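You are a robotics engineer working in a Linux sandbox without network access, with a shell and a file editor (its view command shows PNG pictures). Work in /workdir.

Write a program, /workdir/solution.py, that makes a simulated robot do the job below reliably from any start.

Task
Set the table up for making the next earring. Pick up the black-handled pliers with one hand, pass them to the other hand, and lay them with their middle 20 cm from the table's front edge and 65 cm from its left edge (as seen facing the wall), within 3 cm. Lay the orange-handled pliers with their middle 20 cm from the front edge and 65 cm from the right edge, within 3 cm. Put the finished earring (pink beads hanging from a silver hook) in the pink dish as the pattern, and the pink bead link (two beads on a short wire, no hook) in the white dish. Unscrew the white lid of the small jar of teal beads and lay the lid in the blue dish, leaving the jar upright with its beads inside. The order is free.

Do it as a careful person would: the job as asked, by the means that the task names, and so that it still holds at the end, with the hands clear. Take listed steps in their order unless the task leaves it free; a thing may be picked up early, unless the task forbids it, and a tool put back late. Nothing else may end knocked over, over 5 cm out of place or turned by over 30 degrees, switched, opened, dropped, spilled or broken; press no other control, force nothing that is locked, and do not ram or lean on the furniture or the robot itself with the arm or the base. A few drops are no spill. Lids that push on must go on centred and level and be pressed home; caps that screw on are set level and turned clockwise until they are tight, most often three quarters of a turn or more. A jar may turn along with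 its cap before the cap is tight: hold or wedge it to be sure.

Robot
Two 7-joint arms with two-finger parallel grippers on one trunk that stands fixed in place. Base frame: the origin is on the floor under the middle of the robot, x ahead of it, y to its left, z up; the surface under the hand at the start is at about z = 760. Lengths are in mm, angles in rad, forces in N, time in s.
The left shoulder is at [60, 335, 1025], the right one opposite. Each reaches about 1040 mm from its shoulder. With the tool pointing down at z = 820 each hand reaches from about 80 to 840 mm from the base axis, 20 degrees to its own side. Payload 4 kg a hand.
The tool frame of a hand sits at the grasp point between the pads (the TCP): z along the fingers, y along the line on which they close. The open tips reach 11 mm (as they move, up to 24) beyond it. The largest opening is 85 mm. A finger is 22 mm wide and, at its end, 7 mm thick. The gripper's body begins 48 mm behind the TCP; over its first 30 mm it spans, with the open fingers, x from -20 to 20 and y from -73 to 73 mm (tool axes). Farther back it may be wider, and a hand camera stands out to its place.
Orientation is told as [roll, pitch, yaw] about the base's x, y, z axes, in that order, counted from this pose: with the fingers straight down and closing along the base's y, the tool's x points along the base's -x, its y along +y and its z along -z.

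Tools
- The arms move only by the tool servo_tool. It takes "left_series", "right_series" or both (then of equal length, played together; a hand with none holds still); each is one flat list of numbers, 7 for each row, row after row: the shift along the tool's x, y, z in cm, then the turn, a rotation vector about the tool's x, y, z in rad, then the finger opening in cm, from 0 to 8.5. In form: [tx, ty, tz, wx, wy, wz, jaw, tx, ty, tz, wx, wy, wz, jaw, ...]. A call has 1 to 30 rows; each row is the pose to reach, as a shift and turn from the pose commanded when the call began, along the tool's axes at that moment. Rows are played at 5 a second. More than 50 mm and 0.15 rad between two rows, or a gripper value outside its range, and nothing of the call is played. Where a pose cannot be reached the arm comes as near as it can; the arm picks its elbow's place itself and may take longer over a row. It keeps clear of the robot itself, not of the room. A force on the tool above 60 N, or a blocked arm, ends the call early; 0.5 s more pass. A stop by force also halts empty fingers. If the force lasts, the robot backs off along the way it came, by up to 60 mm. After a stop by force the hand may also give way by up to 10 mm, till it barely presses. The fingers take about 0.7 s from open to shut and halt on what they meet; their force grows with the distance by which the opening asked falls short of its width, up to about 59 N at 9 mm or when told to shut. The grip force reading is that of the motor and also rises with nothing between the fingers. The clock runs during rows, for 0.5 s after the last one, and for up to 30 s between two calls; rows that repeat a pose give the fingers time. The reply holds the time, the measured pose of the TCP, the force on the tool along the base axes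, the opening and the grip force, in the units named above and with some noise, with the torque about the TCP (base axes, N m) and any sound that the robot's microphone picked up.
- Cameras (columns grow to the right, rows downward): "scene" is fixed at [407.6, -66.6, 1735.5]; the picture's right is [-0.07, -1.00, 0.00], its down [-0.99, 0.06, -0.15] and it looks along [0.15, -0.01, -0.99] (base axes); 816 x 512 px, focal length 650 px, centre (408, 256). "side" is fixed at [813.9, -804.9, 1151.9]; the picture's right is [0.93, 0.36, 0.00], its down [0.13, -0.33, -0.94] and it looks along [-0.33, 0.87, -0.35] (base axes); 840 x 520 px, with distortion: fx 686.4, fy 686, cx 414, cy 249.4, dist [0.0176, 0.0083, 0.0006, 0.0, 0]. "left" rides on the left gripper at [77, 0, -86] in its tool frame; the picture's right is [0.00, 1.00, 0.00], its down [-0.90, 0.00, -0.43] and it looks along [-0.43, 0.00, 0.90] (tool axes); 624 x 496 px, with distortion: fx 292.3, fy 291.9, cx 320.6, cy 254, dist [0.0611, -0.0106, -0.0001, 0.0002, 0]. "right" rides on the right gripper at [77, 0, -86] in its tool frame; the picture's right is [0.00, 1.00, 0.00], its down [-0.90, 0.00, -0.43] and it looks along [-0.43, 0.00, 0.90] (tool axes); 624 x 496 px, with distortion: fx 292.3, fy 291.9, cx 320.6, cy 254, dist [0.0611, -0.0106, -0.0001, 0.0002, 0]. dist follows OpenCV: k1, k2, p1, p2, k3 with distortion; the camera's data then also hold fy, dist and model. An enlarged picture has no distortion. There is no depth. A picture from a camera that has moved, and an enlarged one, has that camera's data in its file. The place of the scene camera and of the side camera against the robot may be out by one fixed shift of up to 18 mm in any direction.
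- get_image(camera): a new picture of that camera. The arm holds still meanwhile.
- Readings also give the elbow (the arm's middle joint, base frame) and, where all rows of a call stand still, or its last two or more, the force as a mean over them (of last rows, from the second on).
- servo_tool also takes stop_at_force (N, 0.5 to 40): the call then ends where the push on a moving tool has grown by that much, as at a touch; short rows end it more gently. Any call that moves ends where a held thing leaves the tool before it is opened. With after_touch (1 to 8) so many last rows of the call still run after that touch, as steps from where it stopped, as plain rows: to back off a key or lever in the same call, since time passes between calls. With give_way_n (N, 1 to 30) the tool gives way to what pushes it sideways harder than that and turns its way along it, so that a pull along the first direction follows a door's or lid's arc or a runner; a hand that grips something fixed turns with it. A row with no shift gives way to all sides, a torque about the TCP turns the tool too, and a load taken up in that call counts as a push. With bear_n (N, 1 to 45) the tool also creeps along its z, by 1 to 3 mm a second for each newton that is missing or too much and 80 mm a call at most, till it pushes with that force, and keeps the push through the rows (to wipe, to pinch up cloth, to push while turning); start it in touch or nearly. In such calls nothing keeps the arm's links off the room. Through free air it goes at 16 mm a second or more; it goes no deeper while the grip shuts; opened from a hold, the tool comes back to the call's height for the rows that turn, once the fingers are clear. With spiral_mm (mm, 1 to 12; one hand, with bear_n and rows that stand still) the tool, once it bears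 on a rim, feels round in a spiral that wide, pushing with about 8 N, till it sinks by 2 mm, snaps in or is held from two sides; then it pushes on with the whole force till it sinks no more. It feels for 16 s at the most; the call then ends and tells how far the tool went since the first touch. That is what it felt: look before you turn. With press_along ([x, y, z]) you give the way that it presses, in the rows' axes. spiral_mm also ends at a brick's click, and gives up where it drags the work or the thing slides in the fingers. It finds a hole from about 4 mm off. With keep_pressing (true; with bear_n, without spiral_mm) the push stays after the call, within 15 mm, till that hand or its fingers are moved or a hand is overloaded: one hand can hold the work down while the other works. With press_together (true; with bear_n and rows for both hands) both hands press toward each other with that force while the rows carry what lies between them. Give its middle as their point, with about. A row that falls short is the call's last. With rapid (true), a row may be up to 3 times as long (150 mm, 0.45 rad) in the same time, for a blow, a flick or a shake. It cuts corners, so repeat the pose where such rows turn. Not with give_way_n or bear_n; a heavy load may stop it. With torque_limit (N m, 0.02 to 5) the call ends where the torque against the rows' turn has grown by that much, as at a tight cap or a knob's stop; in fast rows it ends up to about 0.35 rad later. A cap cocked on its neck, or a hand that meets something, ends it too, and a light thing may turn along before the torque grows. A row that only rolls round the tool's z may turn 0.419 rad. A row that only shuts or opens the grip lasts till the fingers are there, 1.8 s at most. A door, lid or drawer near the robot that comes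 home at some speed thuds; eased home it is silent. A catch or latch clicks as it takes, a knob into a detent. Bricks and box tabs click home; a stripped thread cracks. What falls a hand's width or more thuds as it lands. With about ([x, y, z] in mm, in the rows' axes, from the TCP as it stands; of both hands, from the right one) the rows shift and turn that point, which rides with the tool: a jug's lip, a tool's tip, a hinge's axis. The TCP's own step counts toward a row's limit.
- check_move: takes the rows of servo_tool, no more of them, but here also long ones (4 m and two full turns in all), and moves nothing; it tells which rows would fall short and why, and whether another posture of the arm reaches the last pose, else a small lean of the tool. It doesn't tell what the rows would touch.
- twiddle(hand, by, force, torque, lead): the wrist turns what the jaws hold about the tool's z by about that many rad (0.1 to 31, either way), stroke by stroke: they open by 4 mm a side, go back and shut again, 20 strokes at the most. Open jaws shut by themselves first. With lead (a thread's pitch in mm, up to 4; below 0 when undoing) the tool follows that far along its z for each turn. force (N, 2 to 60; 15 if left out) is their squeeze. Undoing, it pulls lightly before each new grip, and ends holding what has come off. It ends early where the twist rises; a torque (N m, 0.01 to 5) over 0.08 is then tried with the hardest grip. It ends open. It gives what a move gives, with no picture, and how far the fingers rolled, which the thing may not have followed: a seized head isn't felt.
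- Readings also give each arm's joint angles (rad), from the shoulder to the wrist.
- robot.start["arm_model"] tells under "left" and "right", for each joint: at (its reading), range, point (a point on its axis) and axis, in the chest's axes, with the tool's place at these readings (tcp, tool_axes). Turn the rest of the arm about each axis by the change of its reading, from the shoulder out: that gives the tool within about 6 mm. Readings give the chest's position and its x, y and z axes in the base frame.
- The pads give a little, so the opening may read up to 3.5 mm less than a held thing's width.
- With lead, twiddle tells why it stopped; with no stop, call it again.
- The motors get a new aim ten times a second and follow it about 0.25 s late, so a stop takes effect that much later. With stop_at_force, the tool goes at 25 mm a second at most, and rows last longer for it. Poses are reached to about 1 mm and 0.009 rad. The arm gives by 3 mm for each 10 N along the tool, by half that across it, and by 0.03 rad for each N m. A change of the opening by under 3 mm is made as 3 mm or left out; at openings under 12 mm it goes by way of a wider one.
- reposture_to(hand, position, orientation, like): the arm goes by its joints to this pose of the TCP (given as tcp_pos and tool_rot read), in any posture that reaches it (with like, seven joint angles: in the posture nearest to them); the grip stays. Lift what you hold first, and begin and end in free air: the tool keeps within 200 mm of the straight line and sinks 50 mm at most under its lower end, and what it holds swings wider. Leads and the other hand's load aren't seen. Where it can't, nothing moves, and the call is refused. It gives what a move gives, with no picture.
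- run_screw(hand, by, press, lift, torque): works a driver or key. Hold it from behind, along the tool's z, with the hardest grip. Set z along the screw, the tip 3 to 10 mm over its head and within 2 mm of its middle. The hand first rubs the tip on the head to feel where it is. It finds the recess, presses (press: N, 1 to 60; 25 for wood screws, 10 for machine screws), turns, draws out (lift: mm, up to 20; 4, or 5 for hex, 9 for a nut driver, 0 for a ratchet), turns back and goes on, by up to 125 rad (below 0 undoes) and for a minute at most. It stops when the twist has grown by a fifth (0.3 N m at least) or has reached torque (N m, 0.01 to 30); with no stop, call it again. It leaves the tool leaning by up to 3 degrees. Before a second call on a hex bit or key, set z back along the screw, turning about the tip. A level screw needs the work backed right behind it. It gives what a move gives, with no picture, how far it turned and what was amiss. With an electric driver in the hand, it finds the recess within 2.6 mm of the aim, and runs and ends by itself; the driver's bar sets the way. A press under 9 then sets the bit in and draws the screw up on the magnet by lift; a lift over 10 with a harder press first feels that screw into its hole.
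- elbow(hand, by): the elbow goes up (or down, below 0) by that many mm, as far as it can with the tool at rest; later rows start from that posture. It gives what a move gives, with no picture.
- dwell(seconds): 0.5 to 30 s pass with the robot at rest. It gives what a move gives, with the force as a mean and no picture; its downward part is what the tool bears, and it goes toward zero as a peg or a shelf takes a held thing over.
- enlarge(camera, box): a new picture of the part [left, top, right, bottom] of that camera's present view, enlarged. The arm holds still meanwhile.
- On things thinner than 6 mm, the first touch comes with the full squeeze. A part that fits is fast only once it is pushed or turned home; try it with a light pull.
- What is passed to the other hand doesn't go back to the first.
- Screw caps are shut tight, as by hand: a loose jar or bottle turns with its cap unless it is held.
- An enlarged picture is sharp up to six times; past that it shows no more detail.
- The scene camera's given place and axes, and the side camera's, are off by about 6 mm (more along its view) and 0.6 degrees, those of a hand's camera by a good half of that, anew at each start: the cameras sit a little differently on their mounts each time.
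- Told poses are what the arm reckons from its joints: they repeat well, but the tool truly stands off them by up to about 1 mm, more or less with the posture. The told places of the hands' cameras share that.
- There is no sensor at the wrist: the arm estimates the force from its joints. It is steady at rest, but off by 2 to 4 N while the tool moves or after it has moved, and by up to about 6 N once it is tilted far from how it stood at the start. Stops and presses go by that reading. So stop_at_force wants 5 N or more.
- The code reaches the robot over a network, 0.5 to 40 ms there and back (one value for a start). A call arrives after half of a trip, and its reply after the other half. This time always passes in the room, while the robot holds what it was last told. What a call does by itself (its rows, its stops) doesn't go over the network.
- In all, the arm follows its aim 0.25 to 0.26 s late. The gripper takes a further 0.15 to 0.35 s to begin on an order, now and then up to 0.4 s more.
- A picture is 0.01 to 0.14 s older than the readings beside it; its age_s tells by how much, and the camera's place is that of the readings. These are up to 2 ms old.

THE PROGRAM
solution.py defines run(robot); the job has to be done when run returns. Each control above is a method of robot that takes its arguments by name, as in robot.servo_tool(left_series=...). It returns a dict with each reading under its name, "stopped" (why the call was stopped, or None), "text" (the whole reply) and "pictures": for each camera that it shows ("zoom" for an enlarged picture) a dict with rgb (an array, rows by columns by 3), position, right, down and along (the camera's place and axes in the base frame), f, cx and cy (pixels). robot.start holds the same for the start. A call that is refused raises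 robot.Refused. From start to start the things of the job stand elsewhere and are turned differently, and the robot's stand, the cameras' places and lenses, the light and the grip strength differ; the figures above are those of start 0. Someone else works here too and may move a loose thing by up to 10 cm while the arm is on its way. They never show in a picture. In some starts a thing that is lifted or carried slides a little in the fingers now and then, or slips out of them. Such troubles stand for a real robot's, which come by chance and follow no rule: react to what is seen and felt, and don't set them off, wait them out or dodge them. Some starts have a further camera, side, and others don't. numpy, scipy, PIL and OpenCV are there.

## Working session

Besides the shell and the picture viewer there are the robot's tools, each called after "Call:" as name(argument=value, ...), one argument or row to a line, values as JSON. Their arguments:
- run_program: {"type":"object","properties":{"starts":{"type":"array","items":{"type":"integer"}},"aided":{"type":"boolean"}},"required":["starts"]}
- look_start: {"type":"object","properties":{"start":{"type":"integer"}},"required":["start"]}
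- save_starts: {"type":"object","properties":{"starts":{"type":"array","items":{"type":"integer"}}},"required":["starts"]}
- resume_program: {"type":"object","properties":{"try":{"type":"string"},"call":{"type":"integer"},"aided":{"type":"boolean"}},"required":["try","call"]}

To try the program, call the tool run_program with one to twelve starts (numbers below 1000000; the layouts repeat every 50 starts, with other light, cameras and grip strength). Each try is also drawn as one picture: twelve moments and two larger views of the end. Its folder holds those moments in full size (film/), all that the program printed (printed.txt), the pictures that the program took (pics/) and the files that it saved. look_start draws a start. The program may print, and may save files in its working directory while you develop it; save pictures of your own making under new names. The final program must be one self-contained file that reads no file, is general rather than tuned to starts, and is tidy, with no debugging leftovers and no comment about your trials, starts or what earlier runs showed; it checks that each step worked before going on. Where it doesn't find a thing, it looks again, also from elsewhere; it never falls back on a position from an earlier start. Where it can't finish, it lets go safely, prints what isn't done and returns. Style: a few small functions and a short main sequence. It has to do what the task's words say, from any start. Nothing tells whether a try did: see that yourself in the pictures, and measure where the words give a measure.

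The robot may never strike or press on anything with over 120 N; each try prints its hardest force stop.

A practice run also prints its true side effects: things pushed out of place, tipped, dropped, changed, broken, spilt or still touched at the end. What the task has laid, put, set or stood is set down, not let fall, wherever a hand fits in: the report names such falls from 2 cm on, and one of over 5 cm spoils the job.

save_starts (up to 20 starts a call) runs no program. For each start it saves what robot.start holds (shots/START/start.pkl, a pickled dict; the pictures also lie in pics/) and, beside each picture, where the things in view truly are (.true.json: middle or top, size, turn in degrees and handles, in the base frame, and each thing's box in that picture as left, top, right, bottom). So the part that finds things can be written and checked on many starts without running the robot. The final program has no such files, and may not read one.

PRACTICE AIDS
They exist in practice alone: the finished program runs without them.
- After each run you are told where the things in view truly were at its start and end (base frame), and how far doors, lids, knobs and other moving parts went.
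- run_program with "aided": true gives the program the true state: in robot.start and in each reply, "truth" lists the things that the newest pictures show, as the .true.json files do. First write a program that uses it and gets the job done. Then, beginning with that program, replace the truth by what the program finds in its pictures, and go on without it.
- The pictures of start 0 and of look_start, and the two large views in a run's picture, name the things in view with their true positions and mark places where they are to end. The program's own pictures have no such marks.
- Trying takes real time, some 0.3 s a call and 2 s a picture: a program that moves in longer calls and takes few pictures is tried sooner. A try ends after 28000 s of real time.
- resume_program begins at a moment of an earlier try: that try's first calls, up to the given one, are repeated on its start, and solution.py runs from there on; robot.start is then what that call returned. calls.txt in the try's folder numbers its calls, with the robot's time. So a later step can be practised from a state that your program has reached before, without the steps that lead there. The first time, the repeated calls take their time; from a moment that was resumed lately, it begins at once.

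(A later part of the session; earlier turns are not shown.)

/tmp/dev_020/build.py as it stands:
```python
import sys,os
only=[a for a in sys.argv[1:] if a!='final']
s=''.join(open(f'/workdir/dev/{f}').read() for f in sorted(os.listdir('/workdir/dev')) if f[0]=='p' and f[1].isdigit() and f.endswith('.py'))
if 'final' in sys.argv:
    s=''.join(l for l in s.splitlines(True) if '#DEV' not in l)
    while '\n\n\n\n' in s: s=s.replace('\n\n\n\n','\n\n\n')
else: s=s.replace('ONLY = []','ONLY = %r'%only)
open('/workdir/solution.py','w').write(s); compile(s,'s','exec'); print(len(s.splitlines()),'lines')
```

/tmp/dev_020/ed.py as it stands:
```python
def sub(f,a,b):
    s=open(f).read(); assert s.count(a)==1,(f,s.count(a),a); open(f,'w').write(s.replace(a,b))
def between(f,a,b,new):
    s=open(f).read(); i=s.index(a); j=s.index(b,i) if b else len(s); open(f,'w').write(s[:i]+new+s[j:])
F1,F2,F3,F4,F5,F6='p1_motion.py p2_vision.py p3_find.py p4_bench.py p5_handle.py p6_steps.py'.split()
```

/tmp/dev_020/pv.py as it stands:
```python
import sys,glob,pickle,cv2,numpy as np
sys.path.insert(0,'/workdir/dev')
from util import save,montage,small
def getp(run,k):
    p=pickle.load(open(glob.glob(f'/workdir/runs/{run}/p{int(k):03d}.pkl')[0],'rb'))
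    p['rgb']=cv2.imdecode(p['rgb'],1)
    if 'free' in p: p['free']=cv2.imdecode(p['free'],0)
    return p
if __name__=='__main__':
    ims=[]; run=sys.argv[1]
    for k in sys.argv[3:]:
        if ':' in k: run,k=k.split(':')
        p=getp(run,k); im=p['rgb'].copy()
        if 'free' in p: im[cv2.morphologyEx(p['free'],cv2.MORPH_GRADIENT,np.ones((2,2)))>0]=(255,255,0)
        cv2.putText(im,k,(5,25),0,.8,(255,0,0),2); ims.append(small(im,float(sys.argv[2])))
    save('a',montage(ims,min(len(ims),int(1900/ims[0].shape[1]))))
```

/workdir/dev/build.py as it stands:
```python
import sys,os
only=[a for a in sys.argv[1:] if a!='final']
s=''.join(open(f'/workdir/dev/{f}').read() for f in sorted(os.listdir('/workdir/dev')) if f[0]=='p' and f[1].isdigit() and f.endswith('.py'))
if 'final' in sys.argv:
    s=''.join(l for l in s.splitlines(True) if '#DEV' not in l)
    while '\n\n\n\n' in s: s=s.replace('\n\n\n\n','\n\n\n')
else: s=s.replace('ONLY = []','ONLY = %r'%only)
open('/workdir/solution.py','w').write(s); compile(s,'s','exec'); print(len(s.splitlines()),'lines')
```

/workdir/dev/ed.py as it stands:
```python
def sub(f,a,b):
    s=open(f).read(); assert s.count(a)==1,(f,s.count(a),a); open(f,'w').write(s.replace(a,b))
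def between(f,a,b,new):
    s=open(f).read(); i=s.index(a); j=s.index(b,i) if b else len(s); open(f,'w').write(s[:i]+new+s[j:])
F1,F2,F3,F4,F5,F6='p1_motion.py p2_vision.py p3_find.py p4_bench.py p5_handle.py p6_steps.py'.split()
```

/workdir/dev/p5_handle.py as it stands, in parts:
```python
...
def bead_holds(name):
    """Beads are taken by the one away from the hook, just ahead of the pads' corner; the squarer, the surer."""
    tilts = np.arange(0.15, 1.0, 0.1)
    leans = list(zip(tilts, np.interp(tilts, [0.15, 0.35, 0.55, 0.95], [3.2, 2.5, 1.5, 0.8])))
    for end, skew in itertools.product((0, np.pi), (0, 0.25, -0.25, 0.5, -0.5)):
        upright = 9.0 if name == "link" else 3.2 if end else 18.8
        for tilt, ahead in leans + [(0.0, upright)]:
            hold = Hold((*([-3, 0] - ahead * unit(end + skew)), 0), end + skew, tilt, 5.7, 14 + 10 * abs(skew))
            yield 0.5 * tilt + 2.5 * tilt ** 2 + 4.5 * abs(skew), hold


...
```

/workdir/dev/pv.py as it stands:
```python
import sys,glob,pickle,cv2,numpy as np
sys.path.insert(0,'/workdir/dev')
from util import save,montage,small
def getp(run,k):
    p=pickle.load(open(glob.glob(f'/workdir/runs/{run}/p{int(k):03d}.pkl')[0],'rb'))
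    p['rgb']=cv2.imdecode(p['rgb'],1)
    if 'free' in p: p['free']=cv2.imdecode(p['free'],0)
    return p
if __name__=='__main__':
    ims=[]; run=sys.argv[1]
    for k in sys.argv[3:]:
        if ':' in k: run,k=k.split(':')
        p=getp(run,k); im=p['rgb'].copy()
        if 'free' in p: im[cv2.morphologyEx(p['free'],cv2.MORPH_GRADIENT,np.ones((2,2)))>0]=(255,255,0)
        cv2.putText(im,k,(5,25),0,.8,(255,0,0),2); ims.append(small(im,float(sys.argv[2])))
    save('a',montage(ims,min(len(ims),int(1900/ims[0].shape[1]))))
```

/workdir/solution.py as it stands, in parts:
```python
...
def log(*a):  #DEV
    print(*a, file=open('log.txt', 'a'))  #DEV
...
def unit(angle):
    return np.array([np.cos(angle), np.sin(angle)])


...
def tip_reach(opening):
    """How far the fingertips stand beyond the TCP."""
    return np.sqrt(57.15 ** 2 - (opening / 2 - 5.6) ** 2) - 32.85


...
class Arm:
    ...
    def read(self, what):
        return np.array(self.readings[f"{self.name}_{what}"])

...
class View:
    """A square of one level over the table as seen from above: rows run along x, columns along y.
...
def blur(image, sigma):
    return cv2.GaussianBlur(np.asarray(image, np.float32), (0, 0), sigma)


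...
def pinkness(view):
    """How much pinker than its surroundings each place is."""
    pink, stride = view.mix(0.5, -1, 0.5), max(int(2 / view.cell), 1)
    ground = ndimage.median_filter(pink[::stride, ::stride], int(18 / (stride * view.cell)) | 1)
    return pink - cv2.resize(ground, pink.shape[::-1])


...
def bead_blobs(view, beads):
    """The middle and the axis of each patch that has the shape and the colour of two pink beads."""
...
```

Call:
run_program(
  starts=[54,77,60,55],
)

```text
start 54: the program ran to its end; ended at 97 s after 109 calls; force stops 0; side effects: none; picture: runs/031_start54/film.png
truly, at the start (base frame, mm): flat-nose pliers middle [739.0, 36.0, 765.0], turned -90.0 degrees; work table top [650.0, 100.0, 760.0], turned -90.0 degrees; round-nose pliers middle [642.0, 21.0, 766.0], turned -90.0 degrees; bead earring middle [522.0, 126.0, 761.0], turned 0.0 degrees; sorting dish middle [710.0, -160.0, 772.0], turned -90.0 degrees; bead link middle [694.0, 196.0, 763.0], turned 114.0 degrees; sorting dish middle [600.0, -150.0, 772.0], turned -90.0 degrees; teal bead jar middle [480.0, -140.0, 789.0], turned -90.0 degrees; sorting dish middle [393.0, 169.0, 772.0], turned -48.0 degrees; jar lid middle [480.0, -140.0, 815.0], turned -90.0 degrees; bead drop middle [510.0, 119.0, 763.0], turned to -101.7 degrees (shut -125.0, open 125.0); ear hook middle [593.0, 255.0, 761.0], turned -35.0 degrees; ear hook middle [620.0, 145.0, 761.0], turned -92.0 degrees; round-nose pliers handle middle [616.0, 17.0, 766.0], turned to -0.0 degrees (shut 0.0, open 15.0); steel bangle middle [650.0, -235.0, 762.0], turned -90.0 degrees; flat-nose pliers handle middle [734.0, 75.0, 764.0], turned to -0.0 degrees (shut 0.0, open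 24.0)
truly, at the end (base frame, mm): flat-nose pliers middle [739.0, 36.0, 765.0], turned -90.0 degrees; work table top [650.0, 100.0, 760.0], turned -90.0 degrees; round-nose pliers middle [642.0, 21.0, 766.0], turned -90.0 degrees; bead earring middle [847.0, 301.0, 761.0], turned 72.0 degrees; sorting dish middle [710.0, -160.0, 772.0], turned -90.0 degrees; bead link middle [694.0, 196.0, 763.0], turned 114.0 degrees; sorting dish middle [600.0, -150.0, 772.0], turned -90.0 degrees; teal bead jar middle [480.0, -140.0, 789.0], turned -90.0 degrees; sorting dish middle [393.0, 169.0, 772.0], turned -48.0 degrees; faceted bead middle [696.0, 315.0, 762.0], turned -159.0 degrees; eye pin middle [696.0, 269.0, 760.0], turned -172.0 degrees; eye pin middle [723.0, 240.0, 760.0], turned 176.0 degrees; eye pin middle [690.0, 273.0, 760.0], turned 174.0 degrees; eye pin middle [727.0, 235.0, 760.0], turned 174.0 degrees; eye pin middle [720.0, 238.0, 761.0], turned -149.0 degrees; faceted bead middle [694.0, 332.0, 762.0], turned 48.0 degrees
truly, parts that move: bead drop turns from -125 (shut) to 125 (open) degrees: -101.7 at the start, -101.7 to -95.7 on the way, -95.7 at the end; round-nose pliers handle turns from 0 (shut) to 15 (open) degrees: -0 at the start, -0 to -0 on the way, -0 at the end; flat-nose pliers handle turns from 0 (shut) to 24 (open) degrees: -0 at the start, -0 to -0 on the way, -0 at the end; kitchen scale tare button slides from 0 (shut) to 2 (open) mm: -0 at the start, -0 to -0 on the way, -0 at the end; cleaner start key slides from 0 (shut) to 2 (open) mm: -0 at the start, -0 to -0 on the way, -0 at the end; pin end turns from 0 (shut) to 85 (open) degrees: 0 at the start, 0 to 0 on the way, 0 at the end; pin end turns from 0 (shut) to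 85 (open) degrees: 0 at the start, 0 to 0 on the way, 0 at the end; pin end turns from 0 (shut) to 85 (open) degrees: 0 at the start, 0 to 0 on the way, 0 at the end

start 77: the program ran to its end; ended at 287 s after 307 calls; force stops 0; side effects: none; picture: runs/031_start77/film.png
truly, at the start (base frame, mm): flat-nose pliers middle [739.0, 86.0, 765.0], turned -90.0 degrees; work table top [650.0, 150.0, 760.0], turned -90.0 degrees; round-nose pliers middle [619.0, 71.0, 766.0], turned -90.0 degrees; sorting dish middle [524.0, -242.0, 772.0], turned -25.0 degrees; bead link middle [694.0, 246.0, 763.0], turned 114.0 degrees; sorting dish middle [600.0, -100.0, 772.0], turned -90.0 degrees; teal bead jar middle [480.0, -90.0, 789.0], turned -90.0 degrees; sorting dish middle [529.0, 27.0, 772.0], turned 15.0 degrees; jar lid middle [480.0, -90.0, 815.0], turned -90.0 degrees; ear hook middle [605.0, 226.0, 761.0], turned -29.0 degrees; ear hook middle [621.0, 200.0, 761.0], turned -5.0 degrees; ear hook middle [621.0, 169.0, 761.0], turned 9.0 degrees; ear hook middle [620.0, 195.0, 761.0], turned -92.0 degrees; ear hook middle [620.0, 169.0, 761.0], turned -166.0 degrees; round-nose pliers handle middle [593.0, 67.0, 766.0], turned to -0.0 degrees (shut 0.0, open 15.0); ear hook middle [593.0, 305.0, 761.0], turned -35.0 degrees
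truly, at the end (base frame, mm): flat-nose pliers middle [739.0, 86.0, 765.0], turned -90.0 degrees; work table top [650.0, 150.0, 760.0], turned -90.0 degrees; round-nose pliers middle [619.0, 71.0, 766.0], turned -90.0 degrees; bead earring middle [661.0, -13.0, 762.0], turned -98.0 degrees; sorting dish middle [524.0, -242.0, 772.0], turned -25.0 degrees; bead link middle [694.0, 246.0, 763.0], turned 114.0 degrees; sorting dish middle [600.0, -100.0, 772.0], turned -90.0 degrees; teal bead jar middle [480.0, -90.0, 789.0], turned -90.0 degrees; sorting dish middle [529.0, 27.0, 772.0], turned 15.0 degrees; bead drop middle [646.0, -6.0, 763.0], turned to -10.8 degrees (shut -125.0, open 125.0); round-nose pliers handle middle [593.0, 67.0, 766.0], turned to -0.0 degrees (shut 0.0, open 15.0); heart charm middle [750.0, -22.0, 770.0], turned 20.0 degrees; heart charm middle [753.0, 28.0, 770.0], turned 25.0 degrees; heart charm middle [760.0, 59.0, 770.0], turned -172.0 degrees; heart charm middle [767.0, 45.0, 770.0], turned -93.0 degrees; phone middle [772.0, -4.0, 764.0], turned -105.0 degrees
truly, parts that move: round-nose pliers handle turns from 0 (shut) to 15 (open) degrees: -0 at the start, -0 to -0 on the way, -0 at the end; kitchen scale tare button slides from 0 (shut) to 2 (open) mm: -0 at the start, -0 to -0 on the way, -0 at the end; cleaner start key slides from 0 (shut) to 2 (open) mm: -0 at the start, -0 to -0 on the way, -0 at the end; cleaner time key slides from 0 (shut) to 2 (open) mm: -0 at the start, -0 to -0 on the way, -0 at the end; bead drop turns from -125 (shut) to 125 (open) degrees: -101.7 at the start, -101.7 to -0.6 on the way, -10.8 at the end

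start 60: the program ran to its end; ended at 336 s after 318 calls; force stops 0; side effects: none; picture: runs/031_start60/film.png
truly, at the start (base frame, mm): flat-nose pliers middle [789.0, 86.0, 765.0], turned -90.0 degrees; work table top [700.0, 150.0, 760.0], turned -90.0 degrees; round-nose pliers middle [711.0, 33.0, 766.0], turned -90.0 degrees; bead earring middle [568.0, 340.0, 761.0], turned 33.0 degrees; sorting dish middle [631.0, -33.0, 772.0], turned -1.0 degrees; bead link middle [744.0, 246.0, 763.0], turned 114.0 degrees; sorting dish middle [558.0, -218.0, 772.0], turned -125.0 degrees; teal bead jar middle [530.0, -90.0, 789.0], turned -90.0 degrees; sorting dish middle [475.0, 31.0, 772.0], turned -75.0 degrees; jar lid middle [530.0, -90.0, 815.0], turned -90.0 degrees; bead drop middle [562.0, 327.0, 763.0], turned to -101.7 degrees (shut -125.0, open 125.0); steel bangle middle [700.0, -185.0, 762.0], turned -90.0 degrees; brass bangle middle [670.0, -270.0, 762.0], turned -90.0 degrees; round-nose pliers handle middle [685.0, 29.0, 766.0], turned to -0.0 degrees (shut 0.0, open 15.0)
truly, at the end (base frame, mm): flat-nose pliers middle [789.0, 86.0, 765.0], turned -90.0 degrees; work table top [700.0, 150.0, 760.0], turned -90.0 degrees; round-nose pliers middle [711.0, 33.0, 766.0], turned -90.0 degrees; bead earring middle [577.0, 339.0, 762.0], turned 1.0 degrees; sorting dish middle [631.0, -33.0, 772.0], turned -1.0 degrees; bead link middle [744.0, 246.0, 763.0], turned 114.0 degrees; sorting dish middle [558.0, -218.0, 772.0], turned -125.0 degrees; teal bead jar middle [530.0, -90.0, 789.0], turned -90.0 degrees; sorting dish middle [475.0, 31.0, 772.0], turned -75.0 degrees; bead drop middle [575.0, 323.0, 763.0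], turned to 4.9 degrees (shut -125.0, open 125.0); spacer bead middle [603.0, 272.0, 762.0], turned -4.0 degrees; spacer bead middle [617.0, 275.0, 762.0], turned -5.0 degrees; spacer bead middle [604.0, 263.0, 762.0], turned 156.0 degrees; ear hook middle [642.0, 305.0, 761.0], turned -35.0 degrees; spacer bead middle [617.0, 265.0, 762.0], turned -88.0 degrees; spacer bead middle [601.0, 253.0, 762.0], turned -39.0 degrees
truly, parts that move: bead drop turns from -125 (shut) to 125 (open) degrees: -101.7 at the start, -101.7 to 5.5 on the way, 4.9 at the end; round-nose pliers handle turns from 0 (shut) to 15 (open) degrees: -0 at the start, -0 to -0 on the way, -0 at the end; kitchen scale tare button slides from 0 (shut) to 2 (open) mm: -0 at the start, -0 to -0 on the way, -0 at the end; cleaner start key slides from 0 (shut) to 2 (open) mm: -0 at the start, -0 to -0 on the way, -0 at the end; flat-nose pliers handle turns from 0 (shut) to 24 (open) degrees: -0 at the start, -0 to -0 on the way, -0 at the end; pin end turns from 0 (shut) to 85 (open) degrees: -0 at the start, -0 to -0 on the way, -0 at the end; pin end turns from 0 (shut) to 85 (open) degrees: -0 at the start, -0 to -0 on the way, -0 at the end; pin end turns from 0 (shut) to 85 (open) degrees: -0 at the start, -0 to -0 on the way, -0 at the end

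start 55: the program ran to its end; ended at 209 s after 198 calls; force stops 0; side effects: none; picture: runs/031_start55/film.png
truly, at the start (base frame, mm): flat-nose pliers middle [739.0, 36.0, 765.0], turned -90.0 degrees; work table top [650.0, 100.0, 760.0], turned -90.0 degrees; round-nose pliers middle [535.0, 14.0, 766.0], turned -90.0 degrees; bead earring middle [490.0, 92.0, 761.0], turned 169.0 degrees; sorting dish middle [710.0, -160.0, 772.0], turned -90.0 degrees; bead link middle [694.0, 196.0, 763.0], turned 114.0 degrees; sorting dish middle [389.0, -142.0, 772.0], turned 117.0 degrees; teal bead jar middle [480.0, -140.0, 789.0], turned -90.0 degrees; sorting dish middle [370.0, 34.0, 772.0], turned 43.0 degrees; jar lid middle [480.0, -140.0, 815.0], turned -90.0 degrees; ear hook middle [592.0, 255.0, 761.0], turned -35.0 degrees; head pin middle [585.0, 316.0, 761.0], turned 178.0 degrees; ear hook middle [605.0, 176.0, 761.0], turned -29.0 degrees; bead drop middle [504.0, 96.0, 763.0], turned to -101.7 degrees (shut -125.0, open 125.0); round-nose pliers handle middle [509.0, 10.0, 766.0], turned to -0.0 degrees (shut 0.0, open 15.0); steel bangle middle [650.0, -235.0, 762.0], turned -90.0 degrees
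truly, at the end (base frame, mm): flat-nose pliers middle [739.0, 36.0, 765.0], turned -90.0 degrees; work table top [650.0, 100.0, 760.0], turned -90.0 degrees; round-nose pliers middle [535.0, 14.0, 766.0], turned -90.0 degrees; bead earring middle [418.0, 138.0, 761.0], turned -80.0 degrees; sorting dish middle [710.0, -160.0, 772.0], turned -90.0 degrees; bead link middle [694.0, 196.0, 763.0], turned 114.0 degrees; sorting dish middle [389.0, -142.0, 772.0], turned 117.0 degrees; teal bead jar middle [480.0, -140.0, 789.0], turned -90.0 degrees; sorting dish middle [370.0, 34.0, 772.0], turned 43.0 degrees; bead drop middle [433.0, 146.0, 763.0], turned to -15.7 degrees (shut -125.0, open 125.0); round-nose pliers handle middle [509.0, 10.0, 766.0], turned to -0.0 degrees (shut 0.0, open 15.0); ear hook middle [605.0, 176.0, 761.0], turned -29.0 degrees; ear hook middle [621.0, 150.0, 761.0], turned -5.0 degrees; ear hook middle [621.0, 120.0, 761.0], turned 9.0 degrees; ear hook middle [620.0, 145.0, 761.0], turned -92.0 degrees; ear hook middle [592.0, 255.0, 761.0], turned -35.0 degrees
truly, parts that move: bead drop turns from -125 (shut) to 125 (open) degrees: -101.7 at the start, -102.2 to 88.2 on the way, -15.7 at the end; round-nose pliers handle turns from 0 (shut) to 15 (open) degrees: -0 at the start, -0 to -0 on the way, -0 at the end; kitchen scale tare button slides from 0 (shut) to 2 (open) mm: -0 at the start, -0 to -0 on the way, -0 at the end; cleaner start key slides from 0 (shut) to 2 (open) mm: -0 at the start, -0 to -0 on the way, -0 at the end; flat-nose pliers handle turns from 0 (shut) to 24 (open) degrees: -0 at the start, -0 to -0 on the way, -0 at the end; hook eye turns from 0 (shut) to 70 (open) degrees: -0 at the start, -0 to -0 on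 the way, -0 at the end; hook eye turns from 0 (shut) to 70 (open) degrees: -0 at the start, -0 to -0 on the way, -0 at the end; hook eye turns from 0 (shut) to 70 (open) degrees: -0 at the start, -0 to -0 on the way, -0 at the end
```

```bash
cd /workdir/dev; python build.py; for d in ../runs/031_*; do echo $d; grep TRIAL $d/log.txt | sort -k2,2n -k3,3n; done
```

```text
1435 lines
../runs/031_start54
TRIAL skip 0.55 -1.8 no way to reach it
TRIAL skip 0.55 0 no way to reach it
TRIAL skip 0.55 0.9 no way to reach it
TRIAL skip 0.7 -0.9 no way to reach it
TRIAL skip 0.7 -1.8 no way to reach it
TRIAL skip 0.7 0 no way to reach it
TRIAL skip 0.7 0.9 no way to reach it
TRIAL skip 0.85 -0.9 no way to reach it
TRIAL skip 0.85 -1.8 no way to reach it
TRIAL skip 0.85 0 no way to reach it
TRIAL skip 0.85 0.9 no way to reach it
TRIAL skip 0.95 -0.9 no way to reach it
TRIAL skip 0.95 -1.8 no way to reach it
TRIAL skip 0.95 0 no way to reach it
TRIAL 0.55 -0.9 0 -0.1 (5.6, 62.4, 5.6, 61.5)
TRIAL 0.95 0.9 0 -0.1 (None, 'lost')
../runs/031_start55
TRIAL skip 0.7 0 no way to reach it
TRIAL skip 0.7 0.9 no way to reach it
TRIAL skip 0.85 -0.9 no way to reach it
TRIAL skip 0.85 -1.8 no way to reach it
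TRIAL skip 0.85 0 no way to reach it
TRIAL skip 0.85 0.9 no way to reach it
TRIAL skip 0.95 -0.9 no way to reach it
TRIAL skip 0.95 0 no way to reach it
TRIAL 0.55 -1.8 3 -0.5 (3.2, 64.5, 3.2, 64.4)
TRIAL 0.55 -0.9 3 -0.6 (5.8, 67.7, 5.8, 67.5)
TRIAL 0.55 0 3 -0.5 (6.1, 67.9, 6.1, 67.7)
TRIAL 0.55 0.9 0 -0.3 (6.1, 68.1, 6.1, 68.1)
TRIAL 0.7 -1.8 3 0.2 (None, 'lost')
TRIAL 0.7 -0.9 3 0.3 (5.1, 67.2, 5.1, 66.6)
TRIAL 0.95 -1.8 3 0.3 (6.1, 67.5, 6.1, 68.0)
TRIAL 0.95 0.9 3 -0.7 (None, 'lost')
../runs/031_start60
TRIAL 0.55 -1.8 0 0.6 (5.7, 51.7, 5.7, 52.3)
TRIAL 0.55 -0.9 0 0.3 (5.7, 19.4, 5.7, 19.7)
TRIAL 0.55 0 0 0.2 (5.7, 51.6, 5.7, 51.6)
TRIAL 0.55 0.9 0 1.2 (5.3, 20.9, 5.3, 20.1)
TRIAL 0.7 -1.8 0 -0.1 (5.7, 51.7, 5.7, 51.3)
TRIAL 0.7 -0.9 0 0.2 (5.7, 20.4, 5.7, 19.8)
TRIAL 0.7 0 0 0.2 (5.7, 19.3, 5.7, 19.4)
TRIAL 0.7 0.9 0 0.3 (3.0, 17.1, 3.0, 17.5)
TRIAL 0.85 -1.8 3 -0.3 (5.7, 18.4, 5.7, 18.8)
TRIAL 0.85 -0.9 0 -0.3 (5.7, 51.9, 5.7, 52.6)
TRIAL 0.85 0 0 0.4 (5.7, 20.3, 5.7, 20.0)
TRIAL 0.85 0.9 0 0.0 (5.7, 22.0, 5.7, 22.1)
TRIAL 0.95 -1.8 0 -0.4 (5.7, 52.2, 5.7, 52.1)
TRIAL 0.95 -0.9 0 -0.3 (6.1, 21.5, 6.1, 22.0)
TRIAL 0.95 0 0 0.2 (5.7, 52.7, 5.7, 52.1)
TRIAL 0.95 0.9 0 1.4 (5.7, 52.4, 5.7, 52.0)
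../runs/031_start77
TRIAL 0.55 -1.8 0 0.1 (0.8, 0.1, 2.9, 0.0)
TRIAL 0.55 -0.9 0 0.3 (4.8, 59.1, 4.4, 58.4)
TRIAL 0.55 0 0 0.1 (5.6, 59.7, 5.6, 59.2)
TRIAL 0.55 0.9 0 0.3 (6.0, 59.9, 6.0, 60.0)
TRIAL 0.7 -1.8 0 0.1 (5.6, 59.5, 5.6, 59.2)
TRIAL 0.7 -0.9 0 0.1 (5.6, 59.7, 5.6, 59.1)
TRIAL 0.7 0 0 0.2 (5.6, 59.7, 5.6, 60.3)
TRIAL 0.7 0.9 0 0.1 (5.6, 60.6, 5.6, 60.0)
TRIAL 0.85 -1.8 0 0.4 (5.6, 58.9, 5.6, 58.7)
TRIAL 0.85 -0.9 0 0.4 (5.6, 59.2, 5.6, 59.2)
TRIAL 0.85 0 0 0.3 (6.0, 60.7, 6.0, 60.3)
TRIAL 0.85 0.9 0 0.3 (5.6, 60.5, 5.6, 60.3)
TRIAL 0.95 -1.8 0 0.4 (5.6, 59.2, 5.6, 58.7)
TRIAL 0.95 -0.9 0 0.4 (5.6, 58.8, 5.6, 59.0)
TRIAL 0.95 0 0 0.4 (5.6, 59.4, 5.6, 58.8)
TRIAL 0.95 0.9 0 0.5 (5.6, 60.0, 5.6, 59.8)
```

```bash
cd /workdir/dev; cat > t31.py <<'E'
import sys,re,os; sys.path.insert(0,'/workdir')
from pv import *
import solution as S
from scipy.spatial.transform import Rotation
from scipy import ndimage
rows=[]
for d in sorted(sum([glob.glob('/workdir/runs/'+a) for a in sys.argv[1:]],[])):
  run=os.path.basename(d); L=open(d+'/log.txt').read().split('\n')
  for i,l in enumerate(L):
    if not l.startswith('pose'): continue
    k,name,pos,rot,op,xy,yaw,tilt,turn=eval(l[5:])
    p=getp(run,k); xy=np.array(xy)
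    axes=Rotation.from_euler("xyz",rot).as_matrix()@np.diag([-1.,1,-1])
    corner=np.array(pos)+axes@[-11,0,S.tip_reach(5.7)]
    view=S.View(p,xy,20,0.2,2.8)
    beads = ndimage.binary_closing(ndimage.binary_opening(S.blur(S.pinkness(view), 2) > 0.09, iterations=3), iterations=5)
    b=list(S.bead_blobs(view,beads))
    m=re.search(r'jaw ([\d.]+) ([\d.]+)',L[i+1]); h=S.unit(yaw+turn); n=S.unit(yaw+turn+np.pi/2)
    ok=m and float(m[1])>5 and float(m[2])>8
    if not b: print(run,'none',tilt,ok); continue
    got=b[0][0]; bead=got-3*S.unit(yaw)
    rows.append((round(tilt,2),round((bead-corner[:2])@h,1),bool(ok),run[4:],name,'end' if abs(turn)>2 else '', 'vis',round((got-xy)@h,1),round((got-xy)@n,1),'lat',round((bead-corner[:2])@n,1),'z',round(corner[2]-760,1),m and m[1]))
for r in sorted(rows): print(*r)
E
python t31.py "030*" "031*"
```

```text
030_start107 none 0.8500000000000001 False
030_start107 none 0.7500000000000001 False
030_start107 none 0.8500000000000001 False
030_start107 none 0.8500000000000001 False
030_start107 none 0.9500000000000001 False
030_start107 none 0.8500000000000001 False
030_start107 none 0.9500000000000001 True
030_start1257 none 0.7500000000000001 False
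030_start16 none 0.7500000000000001 True
030_start2 none 0.65 True
030_start57 none 0.8500000000000001 False
030_start57 none 0.9500000000000001 True
030_start7 none 0.7500000000000001 False
030_start7 none 0.7500000000000001 False
030_start7 none 0.7500000000000001 False
030_start7 none 0.7500000000000001 False
030_start7 none 0.8500000000000001 False
030_start7 none 0.8500000000000001 False
030_start7 none 0.8500000000000001 False
030_start7 none 0.8500000000000001 False
030_start7 none 0.8500000000000001 False
031_start54 none 0.95 False
031_start55 none 0.55 True
031_start55 none 0.55 False
031_start60 none 0.95 True
031_start60 none 0.95 True
031_start60 none 0.95 True
031_start77 none 0.85 True
031_start77 none 0.85 True
031_start77 none 0.95 True
031_start77 none 0.85 True
031_start77 none 0.95 True
031_start77 none 0.95 True
031_start77 none 0.95 True
031_start77 none 0.85 True
0.45 1.2 True start1429 earring  vis -0.2 0.1 lat 0.2 z -0.0 5.6
0.45 2.2 True start809 earring  vis 0.3 0.4 lat 0.3 z 0.4 5.5
0.55 -2.6 False start77 earring  vis -1.0 0.3 lat 0.3 z 0.1 0.8
0.55 -2.4 False start77 earring  vis -1.3 0.7 lat 0.4 z 0.3 4.8
0.55 -1.7 True start60 earring  vis -0.1 0.4 lat 0.4 z 0.6 5.7
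0.55 -1.7 True start77 earring  vis -1.0 0.7 lat 1.0 z 0.1 5.6
0.55 -1.0 True start54 earring  vis -0.1 -0.1 lat 0.2 z -0.0 5.6
0.55 -1.0 True start60 earring  vis 0.4 -0.1 lat -0.1 z 0.2 5.7
0.55 -0.4 True start55 earring end vis 0.2 0.8 lat 0.5 z -0.5 6.1
0.55 -0.3 True start60 earring  vis 0.7 1.2 lat 0.8 z 0.3 5.7
0.55 -0.1 True start77 earring  vis -1.1 0.5 lat 0.0 z 0.3 6.0
0.55 0.7 True start55 earring  vis 0.6 0.1 lat 0.8 z -0.3 6.1
0.55 1.3 True start60 earring  vis 0.3 1.4 lat 1.1 z 1.2 5.3
0.65 1.6 True start1257 earring  vis 0.6 -0.1 lat 0.2 z 0.2 5.6
0.7 -2.3 True start77 earring  vis -1.1 -0.0 lat 1.0 z 0.1 5.6
0.7 -2.2 False start55 earring end vis -0.5 0.4 lat -0.1 z 0.2 1.9
0.7 -2.1 True start77 earring  vis -1.0 0.3 lat -0.3 z 0.1 5.6
0.7 -1.7 True start55 earring end vis -0.6 1.0 lat 1.2 z 0.4 5.1
0.7 -1.2 True start60 earring  vis 0.5 0.2 lat -0.3 z -0.1 5.7
0.7 -0.9 True start77 earring  vis -0.8 0.8 lat 1.3 z 0.1 5.6
0.7 -0.6 True start60 earring  vis 0.3 1.4 lat 1.5 z 0.2 5.7
0.7 -0.6 True start77 earring  vis -1.6 0.5 lat -0.1 z 0.1 5.6
0.7 -0.1 True start60 earring  vis -0.0 1.2 lat 1.3 z 0.2 5.7
0.7 1.9 False start60 earring  vis 0.6 1.0 lat 1.2 z 0.3 3.0
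0.75 2.6 False start7 earring  vis 1.8 -0.0 lat -0.6 z -0.0 3.1
0.85 -1.7 True start60 earring end vis -0.3 0.2 lat -0.1 z -0.3 5.7
0.85 -0.4 True start60 earring  vis 0.3 0.1 lat -0.2 z 0.4 5.7
0.85 -0.3 True start60 earring  vis 0.8 1.0 lat 1.0 z -0.3 5.7
0.85 1.0 False start107 earring end vis 0.4 -0.4 lat -0.8 z 12.3 2.4
0.85 1.3 False start107 earring end vis 0.0 -0.5 lat -1.1 z 6.5 2.8
0.85 1.6 True start60 earring  vis 0.6 0.8 lat 0.5 z 0.1 5.7
0.85 2.0 False start107 earring end vis 0.5 -0.6 lat -0.8 z 8.4 1.6
0.95 -1.4 True start55 earring end vis -0.3 0.7 lat 0.1 z 0.3 6.1
0.95 0.3 True start60 earring  vis 0.2 0.7 lat 0.5 z 1.4 5.7
0.95 1.3 False start55 earring end vis 0.1 0.4 lat -0.3 z -0.8 1.9
```

```bash
cd /workdir/dev; cat > e3.py <<'E'
from ed import *
sub(F5,'''np.interp(tilts, [0.15, 0.35, 0.55, 0.95], [3.2, 2.5, 1.5, 0.8])''','''np.interp(tilts, [0.15, 0.35, 0.55, 0.75, 0.95], [3.2, 2.1, 0.7, -0.4, -0.9])''')
sub(F5,'''just ahead of the pads' corner; the squarer, the surer."""''','''just over the pads' corner; the squarer, the surer."""''')
E
python e3.py; python build.py earring
```

```text
1435 lines
```

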